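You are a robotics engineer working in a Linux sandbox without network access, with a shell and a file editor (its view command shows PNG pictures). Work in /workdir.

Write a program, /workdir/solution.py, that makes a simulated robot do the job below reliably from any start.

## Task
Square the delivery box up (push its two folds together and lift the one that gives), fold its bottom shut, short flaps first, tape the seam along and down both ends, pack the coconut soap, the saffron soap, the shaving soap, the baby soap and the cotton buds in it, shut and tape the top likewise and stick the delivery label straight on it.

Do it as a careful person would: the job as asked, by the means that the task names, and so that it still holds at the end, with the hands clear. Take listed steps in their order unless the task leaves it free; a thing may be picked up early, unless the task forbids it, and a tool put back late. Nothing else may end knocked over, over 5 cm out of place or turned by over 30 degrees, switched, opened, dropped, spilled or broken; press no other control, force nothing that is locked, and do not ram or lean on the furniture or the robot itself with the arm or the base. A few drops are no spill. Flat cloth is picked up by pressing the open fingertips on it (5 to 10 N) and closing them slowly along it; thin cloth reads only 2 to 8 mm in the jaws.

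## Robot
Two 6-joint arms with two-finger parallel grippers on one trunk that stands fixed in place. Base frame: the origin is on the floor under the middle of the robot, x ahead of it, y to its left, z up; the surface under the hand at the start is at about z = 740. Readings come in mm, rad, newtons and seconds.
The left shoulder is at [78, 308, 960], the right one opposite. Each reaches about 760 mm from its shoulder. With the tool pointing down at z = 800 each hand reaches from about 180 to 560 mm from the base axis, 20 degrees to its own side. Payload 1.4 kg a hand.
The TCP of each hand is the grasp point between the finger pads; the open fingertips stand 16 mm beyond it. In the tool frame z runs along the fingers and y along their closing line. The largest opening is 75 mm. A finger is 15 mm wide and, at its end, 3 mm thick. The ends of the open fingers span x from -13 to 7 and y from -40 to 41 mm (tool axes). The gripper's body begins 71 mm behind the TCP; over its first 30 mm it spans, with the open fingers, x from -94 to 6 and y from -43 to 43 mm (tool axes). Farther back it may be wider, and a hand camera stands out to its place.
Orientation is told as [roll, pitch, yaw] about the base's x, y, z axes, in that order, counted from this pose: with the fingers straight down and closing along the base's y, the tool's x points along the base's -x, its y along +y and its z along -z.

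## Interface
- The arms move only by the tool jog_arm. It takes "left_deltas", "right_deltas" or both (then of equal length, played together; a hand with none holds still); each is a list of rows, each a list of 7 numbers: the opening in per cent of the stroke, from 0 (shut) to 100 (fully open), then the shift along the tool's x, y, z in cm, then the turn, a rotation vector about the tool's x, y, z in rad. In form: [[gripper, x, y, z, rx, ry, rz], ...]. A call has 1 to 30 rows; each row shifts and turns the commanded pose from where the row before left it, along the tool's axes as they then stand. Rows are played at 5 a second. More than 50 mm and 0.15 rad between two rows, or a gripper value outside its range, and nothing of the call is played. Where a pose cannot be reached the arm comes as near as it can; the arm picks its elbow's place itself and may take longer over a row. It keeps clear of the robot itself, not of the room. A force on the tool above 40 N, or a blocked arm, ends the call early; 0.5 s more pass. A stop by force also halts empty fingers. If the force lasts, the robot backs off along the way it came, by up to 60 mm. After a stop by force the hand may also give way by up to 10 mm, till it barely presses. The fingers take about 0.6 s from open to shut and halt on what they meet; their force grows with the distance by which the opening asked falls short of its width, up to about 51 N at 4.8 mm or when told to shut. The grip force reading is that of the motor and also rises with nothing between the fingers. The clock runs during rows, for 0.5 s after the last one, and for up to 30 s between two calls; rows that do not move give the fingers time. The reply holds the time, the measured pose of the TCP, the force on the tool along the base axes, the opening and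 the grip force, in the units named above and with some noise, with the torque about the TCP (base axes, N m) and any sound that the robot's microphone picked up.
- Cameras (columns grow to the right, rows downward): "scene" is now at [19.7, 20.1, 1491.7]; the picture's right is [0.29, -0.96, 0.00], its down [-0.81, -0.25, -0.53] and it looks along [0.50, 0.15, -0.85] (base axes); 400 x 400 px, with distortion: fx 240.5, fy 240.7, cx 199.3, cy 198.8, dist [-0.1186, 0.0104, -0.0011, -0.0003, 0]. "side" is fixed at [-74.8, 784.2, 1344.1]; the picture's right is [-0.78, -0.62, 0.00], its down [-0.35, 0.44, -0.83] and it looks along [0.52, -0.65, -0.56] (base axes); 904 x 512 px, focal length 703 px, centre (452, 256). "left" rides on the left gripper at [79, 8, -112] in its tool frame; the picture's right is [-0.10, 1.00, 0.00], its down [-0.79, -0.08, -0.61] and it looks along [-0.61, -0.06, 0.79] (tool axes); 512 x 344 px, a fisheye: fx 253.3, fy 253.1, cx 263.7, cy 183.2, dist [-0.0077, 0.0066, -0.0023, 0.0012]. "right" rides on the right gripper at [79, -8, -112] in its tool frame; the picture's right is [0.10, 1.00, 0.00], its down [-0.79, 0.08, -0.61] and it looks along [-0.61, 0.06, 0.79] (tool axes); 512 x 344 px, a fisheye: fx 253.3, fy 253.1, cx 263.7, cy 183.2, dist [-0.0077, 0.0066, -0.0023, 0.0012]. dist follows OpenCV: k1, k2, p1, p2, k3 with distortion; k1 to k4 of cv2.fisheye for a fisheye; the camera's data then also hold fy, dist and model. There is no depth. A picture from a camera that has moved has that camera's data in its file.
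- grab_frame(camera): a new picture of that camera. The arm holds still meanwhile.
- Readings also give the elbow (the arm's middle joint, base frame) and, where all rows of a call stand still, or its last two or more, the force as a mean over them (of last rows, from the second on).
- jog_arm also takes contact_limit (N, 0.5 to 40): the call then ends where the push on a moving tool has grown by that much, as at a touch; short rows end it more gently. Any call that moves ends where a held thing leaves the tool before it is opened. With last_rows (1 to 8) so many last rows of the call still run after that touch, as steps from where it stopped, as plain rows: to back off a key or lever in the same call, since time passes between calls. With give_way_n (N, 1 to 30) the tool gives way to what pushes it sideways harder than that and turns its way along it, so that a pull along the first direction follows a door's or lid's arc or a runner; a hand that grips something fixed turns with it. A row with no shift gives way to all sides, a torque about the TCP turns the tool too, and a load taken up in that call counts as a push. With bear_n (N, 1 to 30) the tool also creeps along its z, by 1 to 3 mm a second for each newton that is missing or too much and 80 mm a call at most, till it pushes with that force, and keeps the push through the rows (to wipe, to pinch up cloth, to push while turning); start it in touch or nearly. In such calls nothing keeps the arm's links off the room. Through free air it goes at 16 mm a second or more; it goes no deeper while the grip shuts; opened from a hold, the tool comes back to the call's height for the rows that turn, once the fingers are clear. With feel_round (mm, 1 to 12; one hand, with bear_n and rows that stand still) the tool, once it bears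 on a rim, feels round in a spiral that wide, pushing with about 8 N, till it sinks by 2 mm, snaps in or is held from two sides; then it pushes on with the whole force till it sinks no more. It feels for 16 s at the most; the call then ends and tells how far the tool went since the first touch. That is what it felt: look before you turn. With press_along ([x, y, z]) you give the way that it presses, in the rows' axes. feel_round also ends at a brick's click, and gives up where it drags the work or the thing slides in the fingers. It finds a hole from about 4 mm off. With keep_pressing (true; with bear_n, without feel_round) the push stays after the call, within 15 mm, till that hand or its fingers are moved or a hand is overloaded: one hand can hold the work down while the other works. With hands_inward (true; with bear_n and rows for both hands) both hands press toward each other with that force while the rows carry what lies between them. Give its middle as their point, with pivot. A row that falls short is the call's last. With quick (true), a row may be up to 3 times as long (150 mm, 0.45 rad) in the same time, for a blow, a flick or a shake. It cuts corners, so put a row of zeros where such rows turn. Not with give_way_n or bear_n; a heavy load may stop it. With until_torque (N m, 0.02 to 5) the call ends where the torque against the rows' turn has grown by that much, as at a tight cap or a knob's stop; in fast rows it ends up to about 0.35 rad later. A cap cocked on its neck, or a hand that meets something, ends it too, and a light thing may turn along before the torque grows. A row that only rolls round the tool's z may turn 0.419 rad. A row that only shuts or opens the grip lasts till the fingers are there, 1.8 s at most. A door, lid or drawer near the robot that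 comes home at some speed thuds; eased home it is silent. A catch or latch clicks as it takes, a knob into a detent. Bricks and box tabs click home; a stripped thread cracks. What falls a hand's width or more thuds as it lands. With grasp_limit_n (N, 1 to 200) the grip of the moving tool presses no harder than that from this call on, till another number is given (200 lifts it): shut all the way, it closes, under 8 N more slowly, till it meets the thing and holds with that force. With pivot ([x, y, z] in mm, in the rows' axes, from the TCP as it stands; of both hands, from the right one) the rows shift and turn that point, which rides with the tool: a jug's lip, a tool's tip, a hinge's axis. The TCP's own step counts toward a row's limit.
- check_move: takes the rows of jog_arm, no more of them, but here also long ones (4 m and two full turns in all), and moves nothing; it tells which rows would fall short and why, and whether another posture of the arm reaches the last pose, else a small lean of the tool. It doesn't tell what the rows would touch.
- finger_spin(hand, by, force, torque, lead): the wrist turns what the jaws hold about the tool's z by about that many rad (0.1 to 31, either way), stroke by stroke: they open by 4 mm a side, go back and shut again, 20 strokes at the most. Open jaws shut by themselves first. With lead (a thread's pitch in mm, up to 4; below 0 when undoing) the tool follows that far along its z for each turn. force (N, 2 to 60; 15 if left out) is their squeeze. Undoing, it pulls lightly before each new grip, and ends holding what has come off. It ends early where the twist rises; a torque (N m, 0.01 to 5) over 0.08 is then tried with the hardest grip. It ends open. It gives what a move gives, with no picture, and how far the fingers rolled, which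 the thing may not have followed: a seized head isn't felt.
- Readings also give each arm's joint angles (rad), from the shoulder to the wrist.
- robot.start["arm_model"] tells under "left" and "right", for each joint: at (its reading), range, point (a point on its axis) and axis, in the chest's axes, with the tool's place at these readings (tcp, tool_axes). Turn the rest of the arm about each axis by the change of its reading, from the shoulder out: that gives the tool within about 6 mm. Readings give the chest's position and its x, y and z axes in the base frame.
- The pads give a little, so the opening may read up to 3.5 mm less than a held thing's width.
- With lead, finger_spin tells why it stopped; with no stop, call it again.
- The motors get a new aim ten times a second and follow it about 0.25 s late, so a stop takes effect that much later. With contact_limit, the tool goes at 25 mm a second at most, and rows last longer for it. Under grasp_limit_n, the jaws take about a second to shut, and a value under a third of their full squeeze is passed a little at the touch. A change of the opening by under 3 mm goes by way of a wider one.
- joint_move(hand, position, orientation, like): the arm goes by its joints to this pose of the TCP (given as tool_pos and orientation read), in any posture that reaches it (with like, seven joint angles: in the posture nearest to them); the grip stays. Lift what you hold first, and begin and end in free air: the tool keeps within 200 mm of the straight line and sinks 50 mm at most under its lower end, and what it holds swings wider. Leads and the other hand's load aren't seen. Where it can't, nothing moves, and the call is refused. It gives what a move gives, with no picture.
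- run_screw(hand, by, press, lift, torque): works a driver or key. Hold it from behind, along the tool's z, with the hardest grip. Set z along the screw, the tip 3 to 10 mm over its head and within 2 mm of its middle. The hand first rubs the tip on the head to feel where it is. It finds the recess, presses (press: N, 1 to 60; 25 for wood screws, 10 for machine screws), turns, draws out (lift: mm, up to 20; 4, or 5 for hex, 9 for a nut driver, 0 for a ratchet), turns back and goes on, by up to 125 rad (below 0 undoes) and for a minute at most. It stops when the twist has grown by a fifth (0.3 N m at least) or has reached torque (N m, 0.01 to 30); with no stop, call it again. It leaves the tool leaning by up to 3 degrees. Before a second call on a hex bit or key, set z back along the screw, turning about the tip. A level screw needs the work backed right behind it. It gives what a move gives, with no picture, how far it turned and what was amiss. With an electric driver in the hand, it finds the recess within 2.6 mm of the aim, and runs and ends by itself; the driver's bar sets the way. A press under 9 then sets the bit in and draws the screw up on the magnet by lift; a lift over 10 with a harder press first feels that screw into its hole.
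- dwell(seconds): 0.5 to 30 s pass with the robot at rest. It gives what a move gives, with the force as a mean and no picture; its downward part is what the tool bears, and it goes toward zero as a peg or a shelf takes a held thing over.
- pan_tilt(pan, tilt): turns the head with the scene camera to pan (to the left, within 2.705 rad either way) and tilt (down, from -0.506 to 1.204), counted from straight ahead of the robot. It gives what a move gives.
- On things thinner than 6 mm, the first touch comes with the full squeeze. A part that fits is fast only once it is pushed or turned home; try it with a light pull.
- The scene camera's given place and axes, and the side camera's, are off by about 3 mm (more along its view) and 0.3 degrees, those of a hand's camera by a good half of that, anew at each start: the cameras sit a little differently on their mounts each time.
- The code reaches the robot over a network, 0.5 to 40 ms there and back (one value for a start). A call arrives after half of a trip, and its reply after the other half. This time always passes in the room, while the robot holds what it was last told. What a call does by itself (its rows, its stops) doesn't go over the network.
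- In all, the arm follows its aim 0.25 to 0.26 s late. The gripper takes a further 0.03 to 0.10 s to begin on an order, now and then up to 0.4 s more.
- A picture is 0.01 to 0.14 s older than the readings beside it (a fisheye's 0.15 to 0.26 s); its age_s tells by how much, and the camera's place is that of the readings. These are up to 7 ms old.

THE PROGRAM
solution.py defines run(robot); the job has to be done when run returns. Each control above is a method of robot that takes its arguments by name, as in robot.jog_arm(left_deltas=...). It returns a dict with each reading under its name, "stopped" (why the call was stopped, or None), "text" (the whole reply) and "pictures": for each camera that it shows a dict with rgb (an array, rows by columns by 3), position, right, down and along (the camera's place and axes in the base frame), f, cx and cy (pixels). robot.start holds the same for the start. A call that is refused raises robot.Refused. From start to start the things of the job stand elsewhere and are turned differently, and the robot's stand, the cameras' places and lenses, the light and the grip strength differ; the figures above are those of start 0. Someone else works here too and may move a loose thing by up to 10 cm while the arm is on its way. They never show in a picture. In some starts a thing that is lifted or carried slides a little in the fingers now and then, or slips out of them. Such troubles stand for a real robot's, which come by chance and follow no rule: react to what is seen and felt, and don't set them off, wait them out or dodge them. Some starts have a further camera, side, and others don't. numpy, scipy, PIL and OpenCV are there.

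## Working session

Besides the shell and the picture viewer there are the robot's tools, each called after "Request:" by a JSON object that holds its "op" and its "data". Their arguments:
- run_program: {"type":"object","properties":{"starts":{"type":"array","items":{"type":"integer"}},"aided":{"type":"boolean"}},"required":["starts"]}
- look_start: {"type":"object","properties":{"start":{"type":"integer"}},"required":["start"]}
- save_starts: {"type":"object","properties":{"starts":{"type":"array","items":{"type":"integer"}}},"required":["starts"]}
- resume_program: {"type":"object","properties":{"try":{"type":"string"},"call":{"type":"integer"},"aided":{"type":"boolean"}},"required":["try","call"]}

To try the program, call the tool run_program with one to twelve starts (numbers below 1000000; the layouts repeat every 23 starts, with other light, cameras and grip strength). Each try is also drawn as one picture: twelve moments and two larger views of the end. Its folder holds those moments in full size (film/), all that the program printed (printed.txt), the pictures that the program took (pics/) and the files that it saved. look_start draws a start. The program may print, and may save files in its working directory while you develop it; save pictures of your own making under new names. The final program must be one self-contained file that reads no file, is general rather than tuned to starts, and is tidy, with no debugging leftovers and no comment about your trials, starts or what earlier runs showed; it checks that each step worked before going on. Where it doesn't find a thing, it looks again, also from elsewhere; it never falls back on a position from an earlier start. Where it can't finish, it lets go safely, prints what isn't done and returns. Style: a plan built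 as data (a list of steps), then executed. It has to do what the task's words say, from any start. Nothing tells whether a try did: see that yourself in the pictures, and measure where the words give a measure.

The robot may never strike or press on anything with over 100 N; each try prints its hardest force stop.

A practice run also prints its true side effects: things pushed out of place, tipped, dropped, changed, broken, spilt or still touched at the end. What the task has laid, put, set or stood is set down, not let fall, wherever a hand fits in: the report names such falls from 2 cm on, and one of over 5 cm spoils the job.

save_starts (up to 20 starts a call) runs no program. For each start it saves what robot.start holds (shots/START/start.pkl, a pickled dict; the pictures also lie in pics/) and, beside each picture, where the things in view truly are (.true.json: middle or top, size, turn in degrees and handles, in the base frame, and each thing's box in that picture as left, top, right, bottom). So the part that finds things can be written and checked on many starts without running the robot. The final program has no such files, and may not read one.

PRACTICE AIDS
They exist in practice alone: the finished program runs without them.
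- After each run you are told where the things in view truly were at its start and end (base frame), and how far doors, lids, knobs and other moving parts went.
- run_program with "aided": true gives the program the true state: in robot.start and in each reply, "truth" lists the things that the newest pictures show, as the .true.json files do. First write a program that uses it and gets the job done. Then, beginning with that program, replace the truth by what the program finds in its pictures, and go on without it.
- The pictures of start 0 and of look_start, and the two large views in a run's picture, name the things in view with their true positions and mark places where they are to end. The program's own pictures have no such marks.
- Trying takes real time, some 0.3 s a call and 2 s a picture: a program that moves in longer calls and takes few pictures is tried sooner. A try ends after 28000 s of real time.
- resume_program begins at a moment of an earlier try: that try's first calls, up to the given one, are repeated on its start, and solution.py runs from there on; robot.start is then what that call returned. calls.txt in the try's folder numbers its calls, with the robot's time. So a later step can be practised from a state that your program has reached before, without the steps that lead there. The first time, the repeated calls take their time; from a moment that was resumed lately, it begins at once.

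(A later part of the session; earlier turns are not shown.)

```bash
sub('j_tape.py','GUN_FOOT','GUN_SOLID')
sub('f_things.py','''    **{name: packet''','''    "label": Kind("white", LABEL, range(0, 180, 10)),
    **{name: packet''')
sub('g_job.py','''        self.stations, self.packed, self.held, self.homes = {}, {}, {}, {}
''','''        self.stations, self.packed, self.held, self.homes = {}, {}, {}, {}
        self.spare_map, self.rips = None, 0

    def call(self, control, **arguments):
        reply = super().call(control, **arguments)
        self.rips += sum(line.count("rip") for line in reply["text"].splitlines() if line.startswith("heard"))
        return reply

    def spare(self, points):
        """How far the points lie outside the part of the bench that the work needs."""
        index = np.moveaxis(points - FLOOR[0, 0], -1, 0)[:2] / CELL
        return ndimage.map_coordinates(self.spare_map, index, order=1, mode="nearest")

    def above(self, hand, T, distance, way=None):
        """A pose so far back along the fingers, or the given way, or as near to that as the arm reaches."""
        way = -T[:3, 2] if way is None else way
        inward = unit((arm_base(hand) - T[:3, 3]) * (1, 1, 0))
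        poses = [shifted(T, distance * (way + pull * inward)) for pull in (0, 0.15, -0.15, 0.3, -0.3, 0.5)]
        return max(poses, key=lambda T: min(0.04, self.arms[hand].posture_for(T)[1]))
''')
E
cat > dev/drv.py <<'E'
"""development driver: logging, checkpoints, comparison with the truth"""
import sys,os,pickle,time,traceback,glob; sys.path.insert(0,'/workdir/src')
for m in [m for m in sys.modules if m[1:2]=='_' and m[0].isalpha()]: del sys.modules[m]
from l_plan import *
import l_plan
def fmt(w):
    if isinstance(w,np.ndarray):
        if w.shape==(4,4): return '<%.0f %.0f %.0f>'%(*w[:2,3],heading(w[:3,0])/DEG)
        return '['+' '.join(fmt(x) for x in w)+']'
    if isinstance(w,(list,tuple)): return '('+' '.join(fmt(x) for x in w)+')'
    if isinstance(w,dict): return fmt(list(w.values()))
    if isinstance(w,(float,np.floating)): return ('%.0f' if abs(w)>=10 else '%.1f' if abs(w)>=1 else '%.2f')%w
    return str(w)
def say(*w): print(*map(fmt,w),flush=True)
def log(*w): open('log.txt','a').write(' '.join(map(fmt,w))+'\n')
class XJob(Job):
    n=0; t=0
    def call(s,control,**kw):
        r=Job.call(s,control,**kw); s.n+=1; s.t=r.get('t',s.t)
        if control!='grab_frame' and control!='dwell': s.truth={}
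        for t in r.get('truth',[]) if control=='grab_frame' else []: s.truth[t['name']]=t
        odd=[l for l in r['text'].split('\n') if not l.startswith(('t:','left_','right_','chest','head','taken','stops so far','heard: rip')) and 'joints allow' not in l]
        if odd or r['stopped']: log('  !',s.n,control,str(r['stopped'] or odd)[:150])
        return r
    def look(s,*c):
        V=Job.look(s,*c)
        if s.keep: pickle.dump((V,s.dump()),open(f'views{s.n}.pkl','wb'))
        return V
    def dump(s): return {k:v for k,v in s.__dict__.items() if k not in('robot','clutter','ground','spare_map')}
    def note(s,*w):
        if w[0]=='box': w=(w[0],w[1],np.r_[w[2][:2],w[2][2:]/DEG].round().astype(int))
        log('  ',s.n,*w)
    def put_box(s,box):
        Job.put_box(s,box); T=s.truth; e=[]; fl=[]
        for k,(M,h) in box.parts.items():
            n='delivery box'+('' if k=='front' else f' {k} wall' if isinstance(k,str) else f' {k[0]} {"bottom" if k[1]>0 else "top"} flap')
            if n in T and 'centre' in T[n]:
                if isinstance(k,str): e.append(k[0]+fmt((M[:3,3]-T[n]['centre']).round().astype(int)))
                elif k[1]==box.upper_end and 'now' in T[n]: fl.append('%s=%.0f'%(k[0][0],T[n]['now']))
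        if e or fl: log('        true:',*e,*fl,[T[n]['now'] for n in T if n.endswith('right wall') and 'now' in T[n]])
    def put(s,name,P):
        Job.put(s,name,P); t=s.truth.get({'gun':'red tape gun','feeder':'delivery label'}.get(name,name))
        if t: log('        true:',name,(P[:2,3]-t['centre'][:2]).round().astype(int),round(wrap(heading(P[:3,0])/DEG-t['yaw'],90)))
def drive(robot,ck=None,last=99,keep=False,hook=None):
    job=XJob(robot); job.truth={}; first=0
    if ck:
        first=ck[1]; d=pickle.load(open(glob.glob(f'/workdir/runs/{ck[0]}*/ck{first}.pkl')[0],'rb')); job.__dict__.update(d)
        if 't' in robot.start:
            for a in job.arms.values(): a.read(robot.start)
    job.keep=keep
    if hook: hook(job)
    for i,(name,step,*args) in list(enumerate(PLAN))[first:last+1]:
        pickle.dump({k:v for k,v in job.__dict__.items() if k!='robot'},open(f'ck{i}.pkl','wb')); log(f'STEP {i} call {job.n} t {job.t:.0f}:',name); t=time.process_time()
        try:
            if hasattr(l_plan,'attempt'): attempt(job,step,args)
            else: step(job,*args)
        except Exception as e:
            tb=traceback.extract_tb(e.__traceback__); m=f'FAILED step {i} call {job.n}: {e!r} '+' '.join(f'{f.name}:{f.lineno}' for f in tb[1:]); log(m); say(m); return job
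        log('   cpu',time.process_time()-t)
    pickle.dump({k:v for k,v in job.__dict__.items() if k!='robot'},open(f'ck{i+1}.pkl','wb')); log(f'STEP {i+1} call {job.n} t {job.t:.0f}: end'); say('done',job.n,job.t)
    return job
E
cat > dev/t8.py <<'E'
"""offline: stations and make_room plans on the surveyed layouts"""
import sys; sys.path.insert(0,'/workdir/dev')
import drv; from drv import *
drv.log=say
class Fake: start=pickle.load(open('/workdir/shots/4/start.pkl','rb'))
def fake(k):
    P,G,A=pickle.load(open(f'/tmp/sc{k}.pkl','rb')); job=XJob(Fake); job.truth={}; job.ground=G; job.clutter=G.clutter; job.things['room']=G.beyond
    for n,T in P.items(): job.put(n,T) if n!='box' else job.put_box(Box(T@LYING,FLAT))
    return job
if __name__=='__main__':
  for k in eval(sys.argv[1]):
    job=fake(k); t=time.time(); job.note=lambda *w:print(*map(fmt,w[1:]),end=' | '); print(k,fmt(job.box.frame()),end=' '); plan_stations(job); label_approach(job)
    print([n[:3] for n in GOODS if job.spare(lattice(job.things[n])).min()<0],round(time.time()-t))
E
export OMP_NUM_THREADS=1 OPENBLAS_NUM_THREADS=1; python3 dev/t8.py [5,2,6,16,7,9] > /tmp/a & python3 dev/t8.py [13,0,3,18,21,22]; wait; cat /tmp/a
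```

```text
13 <479 62 6> taping -39 [440 110 0.00] | folding 15 [454 79 91] | packing -18 [416 250 88] | squaring 13 [472 69 1.2] | left 6.6 [53 47 0.18] | right 8.0 [70 45 1.0] | ['coc'] 4
0 <354 110 1> taping -39 [440 115 0.02] | folding 16 [400 80 90] | packing -4.8 [308 205 81] | squaring 11 [378 176 2.1] | left 8.0 [70 45 1.0] | right 8.0 [70 45 1.0] | ['sha'] 3
3 <474 86 19> taping -39 [435 106 0.17] | folding 16 [400 80 90] | packing -6.1 [318 153 90] | squaring 9.1 [421 133 0.67] | left 8.0 [70 45 1.0] | right 8.0 [70 45 1.0] | ['coc', 'saf'] 3
18 <507 104 10> taping -40 [440 110 0.00] | folding 15 [400 80 90] | packing -8.1 [359 237 72] | squaring 11 [457 99 2.3] | left 8.0 [70 45 1.0] | right 8.0 [70 45 1.0] | ['saf', 'sha', 'bab'] 4
21 <395 104 -22> taping -40 [411 110 0.06] | folding 16 [400 80 90] | packing -3.5 [327 249 70] | squaring 14 [400 112 -0.99] | left 8.0 [70 45 1.0] | right 8.0 [70 45 1.0] | ['coc', 'bab'] 4
22 <505 27 1> taping -39 [440 110 0.00] | folding 16 [400 80 90] | packing -12 [366 206 89] | squaring 10 [447 89 0.24] | left 8.0 [70 45 1.0] | right 8.0 [70 45 1.0] | ['saf', 'sha'] 3
5 <309 96 -3> taping -40 [440 110 0.00] | folding 15 [347 81 91] | packing -4.5 [295 133 92] | squaring 13 [347 108 0.58] | left 5.4 [87 34 0.50] | right 4.7 [86 28 0.64] | ['bab'] 5
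2 <361 -11 1> taping -40 [440 94 0.00] | folding 14 [363 76 90] | packing -6.5 [295 133 92] | squaring 11 [353 21 0.21] | left 8.0 [70 45 1.0] | right 8.0 [70 45 1.0] | ['saf', 'sha', 'bab'] 4
6 <472 17 4> taping -39 [440 110 0.00] | folding 15 [446 73 90] | packing -18 [411 250 89] | squaring 11 [465 81 0.83] | left 7.7 [66 45 -0.87] | right 8.0 [70 45 1.0] | ['coc', 'sha'] 4
16 <549 24 27> taping -39 [440 110 0.00] | folding 15 [448 76 90] | packing -20 [422 227 83] | squaring 8.1 [519 56 0.42] | left 8.0 [70 45 1.0] | right 8.0 [70 45 1.0] | ['coc', 'saf'] 4
7 <355 -37 -16> taping -41 [440 70 -1.7] | folding 15 [385 23 90] | packing -5.5 [295 133 92] | squaring 9.5 [390 -9.7 2.2] | left 8.0 [70 45 1.0] | right 8.0 [70 45 1.0] | ['saf', 'sha', 'bab'] 4
9 <326 -8 12> taping -41 [350 90 -2.0] | folding 14 [357 45 90] | packing -6.4 [325 225 72] | squaring 11 [333 -2.8 0.04] | left 8.0 [70 45 1.0] | right 8.0 [70 45 1.0] | ['coc', 'saf', 'bab', 'cot'] 3
```

```bash
cd /workdir; wc -l src/*.py dev/*.py
```

```text
   243 src/a_geom.py
   117 src/b_model.py
    63 src/c_body.py
   348 src/d_rig.py
   201 src/e_sight.py
   127 src/f_things.py
   243 src/g_job.py
   331 src/h_box.py
   259 src/i_goods.py
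   183 src/j_tape.py
   133 src/k_label.py
   173 src/l_plan.py
    49 dev/cal1.py
    27 dev/cal2.py
    33 dev/cal3.py
    35 dev/cal4.py
    32 dev/cal5.py
    30 dev/col.py
    61 dev/drv.py
     3 dev/dry.py
     5 dev/ed.py
    40 dev/exp_held.py
    34 dev/feas1.py
    16 dev/lay.py
    15 dev/mont.py
     7 dev/sh.py
    29 dev/slots.py
    22 dev/sv.py
    21 dev/t1.py
    18 dev/t2.py
    43 dev/t3.py
    16 dev/t4.py
    25 dev/t5.py
    17 dev/t6.py
     9 dev/t7.py
    13 dev/t8.py
    12 dev/truth.py
   184 dev/x.py
   399 dev/y.py
  3616 total
```

```bash
cd /workdir; cat src/a_geom.py src/b_model.py src/c_body.py
```

```text
import math

import cv2
import numpy as np
from scipy import ndimage
from scipy.optimize import least_squares
from scipy.spatial.distance import cdist
from scipy.spatial.transform import Rotation

# ----------------------------------------------------------------------------------------------
# Geometry (mm and rad; poses are 4 x 4 matrices in the base frame)
# ----------------------------------------------------------------------------------------------

X, Y, Z = np.eye(3)
DEG = math.pi / 180
TABLE = 740.0


def vec(*values):
    return np.array(values, float)


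def unit(v):
    v = np.asarray(v, float)
    return v / np.linalg.norm(v)


def rot(axis, angle):
    return cv2.Rodrigues(np.asarray(axis, float) * angle)[0]


def rotvec(R):
    return Rotation.from_matrix(R[:3, :3]).as_rotvec()


def pose(p=(0, 0, 0), R=None):
    T = np.eye(4)
    T[:3, 3] = p
    if R is not None:
        T[:3, :3] = R
    return T


def inv(T):
    return pose(-T[:3, :3].T @ T[:3, 3], T[:3, :3].T)


def apply(T, points):
    return np.asarray(points, float) @ T[:3, :3].T + T[:3, 3]


def shifted(T, by):
    return pose(T[:3, 3] + by, T[:3, :3])


def turn_about(point, axis, angle):
    R = rot(axis, angle)
    return pose(point - R @ point, R)


def blend(A, B, s):
    turn = rotvec(A[:3, :3].T @ B[:3, :3])
    return pose(A[:3, 3] + s * (B[:3, 3] - A[:3, 3]), A[:3, :3] @ rot(turn, s))


def apart(A, B):
    """Distance and angle between two poses."""
    return np.linalg.norm(A[:3, 3] - B[:3, 3]), np.linalg.norm(rotvec(A[:3, :3].T @ B[:3, :3]))


def wrap(angle, period=2 * math.pi):
    return (angle + period / 2) % period - period / 2


def heading(v):
    return math.atan2(v[1], v[0])


def level(angle):
    return vec(math.cos(angle), math.sin(angle), 0)


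def flat_pose(x, y, yaw, z=TABLE):
    return pose((x, y, z), rot(Z, yaw))


def tool_axes(fingers, closing):
    """Tool orientation from the fingers' direction and, roughly, their closing line."""
    z = unit(fingers)
    x = unit(np.cross(closing, z))
    return np.column_stack([x, np.cross(z, x), z])


def aimed(yaw, lean, roll=0.0):
    """Tool that leans from straight down toward the heading yaw and is rolled about its fingers."""
    return rot(Z, yaw) @ rot(Y, -lean) @ np.diag([-1.0, 1.0, -1.0]) @ rot(Z, roll)


# ----------------------------------------------------------------------------------------------
# Arm kinematics
# ----------------------------------------------------------------------------------------------

SIDE = {"left": 1, "right": -1}
JOINT_AXES = (Z, Y, Y, Y, Z, X)
JOINT_ZERO = vec(0, 0, math.pi / 2, 0, 0, 0)
LINKS = (vec(20, 0, 0), vec(0, 0, 264), vec(245, 0, 60), vec(74, 0, 0), vec(0, 0, 0), vec(166.3, 0, -44))
TOOL_IN_WRIST = np.column_stack([-Z, Y, X])
JOINT_LOW = vec(-2.58, -1.535, 0.035, -1.535, -1.535, -2.059)
JOINT_HIGH = vec(2.58, 2.059, 3.054, 1.535, 1.535, 2.059)


def arm_base(hand):
    return vec(60, 300 * SIDE[hand], 960)


def joints_from_reading(hand, a):
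    s = SIDE[hand]
    return vec(-s * a[0], a[1], a[3], a[4], s * (a[5] - math.pi / 2), -s * a[6])


def joints_as_reading(hand, q):
    s = SIDE[hand]
    return [float(a) for a in (-s * q[0], q[1], 0, q[2], q[3], s * q[4] + math.pi / 2, -s * q[5])]


def chain(hand, q):
    """Tool pose, and each joint's point, axis and link orientation."""
    p, R, points, axes, frames = arm_base(hand), np.eye(3), [], [], []
    for axis, angle, link in zip(JOINT_AXES, q - JOINT_ZERO, LINKS):
        points.append(p)
        axes.append(R @ axis)
        R = R @ rot(axis, angle)
        frames.append(R)
        p = p + R @ link
    return pose(p, R @ TOOL_IN_WRIST), np.array(points), np.array(axes), frames


def forward(hand, q):
    return chain(hand, q)[0]


def jacobian(hand, q):
    T, points, axes, _ = chain(hand, q)
    return np.vstack([np.cross(axes, T[:3, 3] - points).T, axes.T])


def inverse(hand, T):
    """Joint angles for a tool pose, and their least margin to a limit (below 0: out of reach)."""
    R = T[:3, :3] @ TOOL_IN_WRIST.T
    wrist = T[:3, 3] - R @ LINKS[5] - arm_base(hand)
    q1 = heading(wrist)
    M = rot(Z, -q1) @ R
    pitch = math.atan2(-M[2, 0], M[0, 0])
    q5 = math.asin(max(-1.0, min(1.0, M[1, 0])))
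    q6 = math.atan2(-M[1, 2], M[1, 1])
    out = math.hypot(wrist[0], wrist[1]) - LINKS[0][0] - LINKS[3][0] * math.cos(pitch)
    up = wrist[2] + LINKS[3][0] * math.sin(pitch)
    upper, fore, span = LINKS[1][2], math.hypot(LINKS[2][0], LINKS[2][2]), math.hypot(out, up)
    bend = math.acos(max(-1.0, min(1.0, (span ** 2 - upper ** 2 - fore ** 2) / (2 * upper * fore))))
    q2 = math.atan2(out, up) - math.atan2(fore * math.sin(bend), upper + fore * math.cos(bend))
    q3 = bend + math.atan2(LINKS[2][2], LINKS[2][0])
    q = vec(q1, q2, q3, wrap(pitch - q2 - q3 + math.pi / 2), q5, q6)
    margin = min((q - JOINT_LOW).min(), (JOINT_HIGH - q).min(), (upper + fore - 3 - span) / 100)
    return q, margin


# ----------------------------------------------------------------------------------------------
# Cameras
# ----------------------------------------------------------------------------------------------

class View:
    """A picture with its lens and its camera's pose."""

    def __init__(self, data):
        self.rgb = np.asarray(data["rgb"])
        self.height, self.width = self.rgb.shape[:2]
        axes = np.column_stack([data["right"], data["down"], data["along"]])
        self.pose = pose(data["position"], Rotation.from_matrix(axes).as_matrix())
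        self.focal = vec(data["f"], data.get("fy", data["f"]))
        self.centre = vec(data["cx"], data["cy"])
        self.model = data.get("model", "pinhole")
        self.dist = np.asarray(data.get("dist", np.zeros(5)), float)
        self.hidden = None

    def _distort(self, x, y):
        k1, k2, p1, p2, k3 = self.dist
        r2 = x * x + y * y
        gain = 1 + r2 * (k1 + r2 * (k2 + r2 * k3))
        return (x * gain + 2 * p1 * x * y + p2 * (r2 + 2 * x * x),
                y * gain + p1 * (r2 + 2 * y * y) + 2 * p2 * x * y)

    def _fisheye_gain(self, angle):
        a2 = angle * angle
        return 1 + a2 * (self.dist[0] + a2 * (self.dist[1] + a2 * (self.dist[2] + a2 * self.dist[3])))

    def pixels(self, local):
        """Pixels of points given in the camera's own frame."""
        x, y, z = local[..., 0], local[..., 1], local[..., 2]
        if self.model == "fisheye":
            r = np.maximum(np.hypot(x, y), 1e-9)
            angle = np.minimum(np.arctan2(r, z), 1.8)
            scale = angle * self._fisheye_gain(angle) / r
            u, v = x * scale, y * scale
        else:
            z = np.maximum(z, 1e-3)
            u, v = self._distort(np.clip(x / z, -3, 3), np.clip(y / z, -3, 3))
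        return np.stack([u, v], -1) * self.focal + self.centre

    def project(self, points):
        return self.pixels(apply(inv(self.pose), points))

    def local_rays(self, pixels):
        n = (np.asarray(pixels, float) - self.centre) / self.focal
        u, v = n[..., 0], n[..., 1]
        if self.model == "fisheye":
            r = np.maximum(np.hypot(u, v), 1e-9)
            angle = r
            for _ in range(5):
                angle = r / self._fisheye_gain(angle)
            return np.stack([u / r * np.sin(angle), v / r * np.sin(angle), np.cos(angle)], -1)
        x, y = u, v
        for _ in range(15):
            du, dv = self._distort(x, y)
            x, y = x + u - du, y + v - dv
        rays = np.stack([x, y, np.ones_like(x)], -1)
        return rays / np.linalg.norm(rays, axis=-1, keepdims=True)

    def rays(self, pixels):
        return self.local_rays(pixels) @ self.pose[:3, :3].T

    def on_level(self, pixels, z):
        """Where the pixels' rays meet the level plane at height z."""
        rays, eye = self.rays(pixels), self.pose[:3, 3]
        return eye + rays * ((z - eye[2]) / np.minimum(rays[..., 2:], -1e-6))

    def usable(self, pixels, border=3):
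        u, v = pixels[..., 0], pixels[..., 1]
        ok = (u >= border) & (v >= border) & (u < self.width - 1 - border) & (v < self.height - 1 - border)
        if self.model == "fisheye":
            ok &= np.hypot(u - self.centre[0], v - self.centre[1]) < 1.03 * self.focal[0]
        if self.hidden is not None:
            ok &= ~self.hidden[np.where(ok, v, 0).astype(int), np.where(ok, u, 0).astype(int)]
        return ok
from a_geom import *

# ----------------------------------------------------------------------------------------------
# Shapes made of blocks: a block is a pair of its middle's pose and its half sizes
# ----------------------------------------------------------------------------------------------

CARD = 3.6
LENGTH, WIDTH = 200.0, 140.0
HALF_HEIGHT = {"front": 50.6, "right": 47.0, "back": 50.6, "left": 47.0}
FLAP = 71.3
WALLS = ("front", "right", "back", "left")
BOTTOM, TOP = 1, -1
FLAT = 2.2 * DEG


def block(T, low, high):
    low, high = vec(*low), vec(*high)
    return T @ pose((low + high) / 2), np.abs(high - low) / 2


def placed(T, blocks):
    return [(T @ middle, half) for middle, half in blocks]


def disc(T, radius, low, high):
    side = radius * math.tan(math.pi / 12)
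    return [block(T @ pose(R=rot(Z, k * math.pi / 6)), (-radius, -side, low), (radius, side, high)) for k in range(6)]


def lattice(blocks, spacing=15.0):
    """Points that fill the blocks."""
    return np.vstack([apply(T, np.stack(np.meshgrid(*[np.linspace(-h, h, int(2 * h / spacing) + 2) for h in half]), -1))
                     .reshape(-1, 3) for T, half in blocks])


def wall_frames(corner):
    """Each wall's inner face (x along it, y inward, z toward the bottom) about the box's middle."""
    along, across = X * LENGTH / 2, level(corner) * WIDTH / 2
    return {"front": pose(-across), "right": pose(along, rot(Z, corner)),
            "back": pose(across, rot(Z, math.pi)), "left": pose(-along, rot(Z, corner + math.pi))}


def carton(T, corner=90 * DEG, flaps=None):
    """Blocks of the box at pose T; flaps maps (wall, end) to the inward fold."""
    blocks = {}
    for name, frame in wall_frames(corner).items():
        half, high = (LENGTH if name in ("front", "back") else WIDTH) / 2, HALF_HEIGHT[name]
        blocks[name] = block(T @ frame, (-half - 1, -CARD, -high), (half + 1, 0, high))
        for end in (BOTTOM, TOP):
            fold = (flaps or {}).get((name, end), 0.0)
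            hinge = T @ frame @ pose((0, -CARD / 2, end * high), rot(X, -end * fold))
            blocks[name, end] = block(hinge, (2.3 - half, -CARD / 2, 0), (half - 2.3, CARD / 2, end * FLAP))
    return blocks


def ray_depths(blocks, eye, rays):
    """How far along each ray the nearest block is met (infinite where none is)."""
    nearest = np.full(rays.shape[:-1], np.inf)
    for T, half in blocks:
        origin = (eye - T[:3, 3]) @ T[:3, :3]
        slope = 1 / (rays @ T[:3, :3] + 1e-12)
        a, b = (-half - origin) * slope, (half - origin) * slope
        enter, leave = np.minimum(a, b).max(-1), np.maximum(a, b).min(-1)
        nearest = np.where((enter < leave) & (enter > 0) & (enter < nearest), enter, nearest)
    return nearest


def sample(image, pixels):
    """The image's values at fractional pixels, for an array of any shape."""
    flat = pixels.reshape(-1, 2).astype(np.float32)
    count = len(flat)
    flat = np.pad(flat, ((0, 1000 - count % 1000), (0, 0))).reshape(-1, 1000, 2)
    values = cv2.remap(image, flat, None, cv2.INTER_LINEAR, borderMode=cv2.BORDER_REPLICATE)
    return values.reshape((-1,) + image.shape[2:])[:count].reshape(pixels.shape[:-1] + image.shape[2:])


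class Outline:
    """Points on the visible rims of a shape, each tied to its block, with outward normals in the picture."""

    def __init__(self, view, blocks, screens=(), spacing=7.0):
        eye, owner, local, tangent = view.pose[:3, 3], [], [], []
        for index, (T, half) in enumerate(blocks):
            seen = (eye - T[:3, 3]) @ T[:3, :3]
            for a, b, c in ((0, 1, 2), (1, 2, 0), (2, 0, 1)):
                count = int(2 * half[a] / spacing)
                for sb, sc in ((1, 1), (1, -1), (-1, 1), (-1, -1)):
                    if count and (sb * seen[b] > half[b]) != (sc * seen[c] > half[c]):
                        points = np.zeros((count, 3))
                        points[:, a] = (np.arange(count) + 0.5) * 2 / count - 1
                        points[:, b], points[:, c] = sb, sc
                        owner += [index] * count
                        local += list(points)
                        tangent += [T[:3, a]] * count
        self.owner, self.local = np.array(owner, int), np.reshape(local, (-1, 3))
        points = self.points(blocks)
        self.pixels = view.project(points)
        along = view.project(points + np.reshape(tangent, (-1, 3))) - self.pixels
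        scale = np.linalg.norm(along, axis=1)
        self.normals = np.column_stack([along[:, 1], -along[:, 0]]) / np.maximum(scale, 1e-9)[:, None]
        inward = view.project(self.points(blocks, 0.99)) - self.pixels
        self.normals *= np.where((inward * self.normals).sum(1) > 0, -1, 1)[:, None]
        depth = np.linalg.norm(points - eye, axis=1)
        free = ray_depths(list(blocks) + list(screens), eye, (points - eye) / depth[:, None]) > depth - 0.5
        self.behind = ray_depths(blocks, eye, view.rays(self.pixels + 1.0 * self.normals)) - depth
        self.outer = np.isinf(self.behind)
        for out in (2.5, 4.0, 6.0):
            self.outer &= np.isinf(ray_depths(blocks, eye, view.rays(self.pixels + out * self.normals)))
        self.keep(free & view.usable(self.pixels) & (scale * spacing > 1.0))

    def points(self, blocks, shrink=1.0):
        poses, halves = np.array([b[0] for b in blocks])[self.owner], np.array([b[1] for b in blocks])[self.owner]
        return np.einsum("nij,nj->ni", poses[:, :3, :3], self.local * halves * shrink) + poses[:, :3, 3]

    def keep(self, chosen):
        for name in ("owner", "local", "pixels", "normals", "behind", "outer"):
            setattr(self, name, getattr(self, name)[chosen])
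        return self
from b_model import *

# ----------------------------------------------------------------------------------------------
# The arm as a set of balls, for keeping clear of things
# ----------------------------------------------------------------------------------------------


def beads(start, end, count):
    return np.linspace(start, end, count)


ARM_BALLS = {
    1: beads((0, 0, 60, 42), (0, 0, 264, 46), 5),
    2: beads((30, 0, 55, 42), (215, 0, 60, 34), 6),
    3: np.array([(0, 14, 0, 36), (0, -14, 0, 36), (35, 0, 55, 32), (74, 0, 48, 36), (74, 0, 70, 36)]),
}
HAND_BALLS = np.vstack([
    beads((-44, 0, -118, 35), (-44, 0, -175, 36), 3),
    *[beads((x, -31, -86, 16), (x, 31, -86, 16), 4) for x in (-81, -56, -32, -7)],
    beads((0, 0, -130, 10), (60, 0, -124, 10), 4), (83, 0, -121, 25),
])
FINGER_BALLS = np.vstack([
    (-4, 0, 13, 3), (4, 0, 13, 3), (3, 1, 5, 4), (-7, 1, 5, 4), beads((2, 2, -4, 5), (-12, 2, -4, 5), 2),
    beads((1, 3, -15, 6), (-18, 3, -15, 6), 3), beads((0, 5, -28, 7), (-28, 5, -28, 7), 3),
    beads((-2, 8, -42, 9), (-41, 8, -42, 9), 3), beads((-5, 14, -59, 13), (-78, 14, -64, 13), 4),
])


def turns(axis, angles):
    K = np.cross(np.eye(3), axis)
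    return np.eye(3) + np.sin(angles)[:, None, None] * K + (1 - np.cos(angles))[:, None, None] * (K @ K)


def hand_balls(gap, carried=None):
    """Balls of the gripper in the tool frame, the fingers first."""
    finger = FINGER_BALLS + (0, gap / 2, 0, 0)
    return np.vstack([finger, finger * (1, -1, 1, 1), HAND_BALLS] + ([] if carried is None else [carried]))


def arm_balls(hand, postures, tool_balls):
    """Centres (posture, ball, 3) and radii of the tool's and the links' balls."""
    angles = np.atleast_2d(postures) - JOINT_ZERO
    p, R = np.tile(arm_base(hand), (len(angles), 1)), np.eye(3)
    centres = []
    for joint, (axis, link) in enumerate(zip(JOINT_AXES, LINKS)):
        R = R @ turns(axis, angles[:, joint])
        if joint in ARM_BALLS:
            centres.append(p[:, None] + ARM_BALLS[joint][:, :3] @ R.transpose(0, 2, 1))
        p = p + R @ link
    centres.insert(0, p[:, None] + tool_balls[:, :3] @ (R @ TOOL_IN_WRIST).transpose(0, 2, 1))
    return np.concatenate(centres, 1), np.concatenate([tool_balls[:, 3]] + [b[:, 3] for b in ARM_BALLS.values()])


def block_distance(blocks, points):
    """Signed distance from each point to the nearest block."""
    nearest = np.full(points.shape[:-1], np.inf)
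    for T, half in blocks:
        out = np.abs((points - T[:3, 3]) @ T[:3, :3]) - half
        beyond = np.maximum(out, 0)
        distance = np.sqrt(np.einsum("...i,...i", beyond, beyond))
        inside = np.maximum(np.maximum(out[..., 0], out[..., 1]), out[..., 2])
        nearest = np.minimum(nearest, distance + np.minimum(inside, 0))
    return nearest
```

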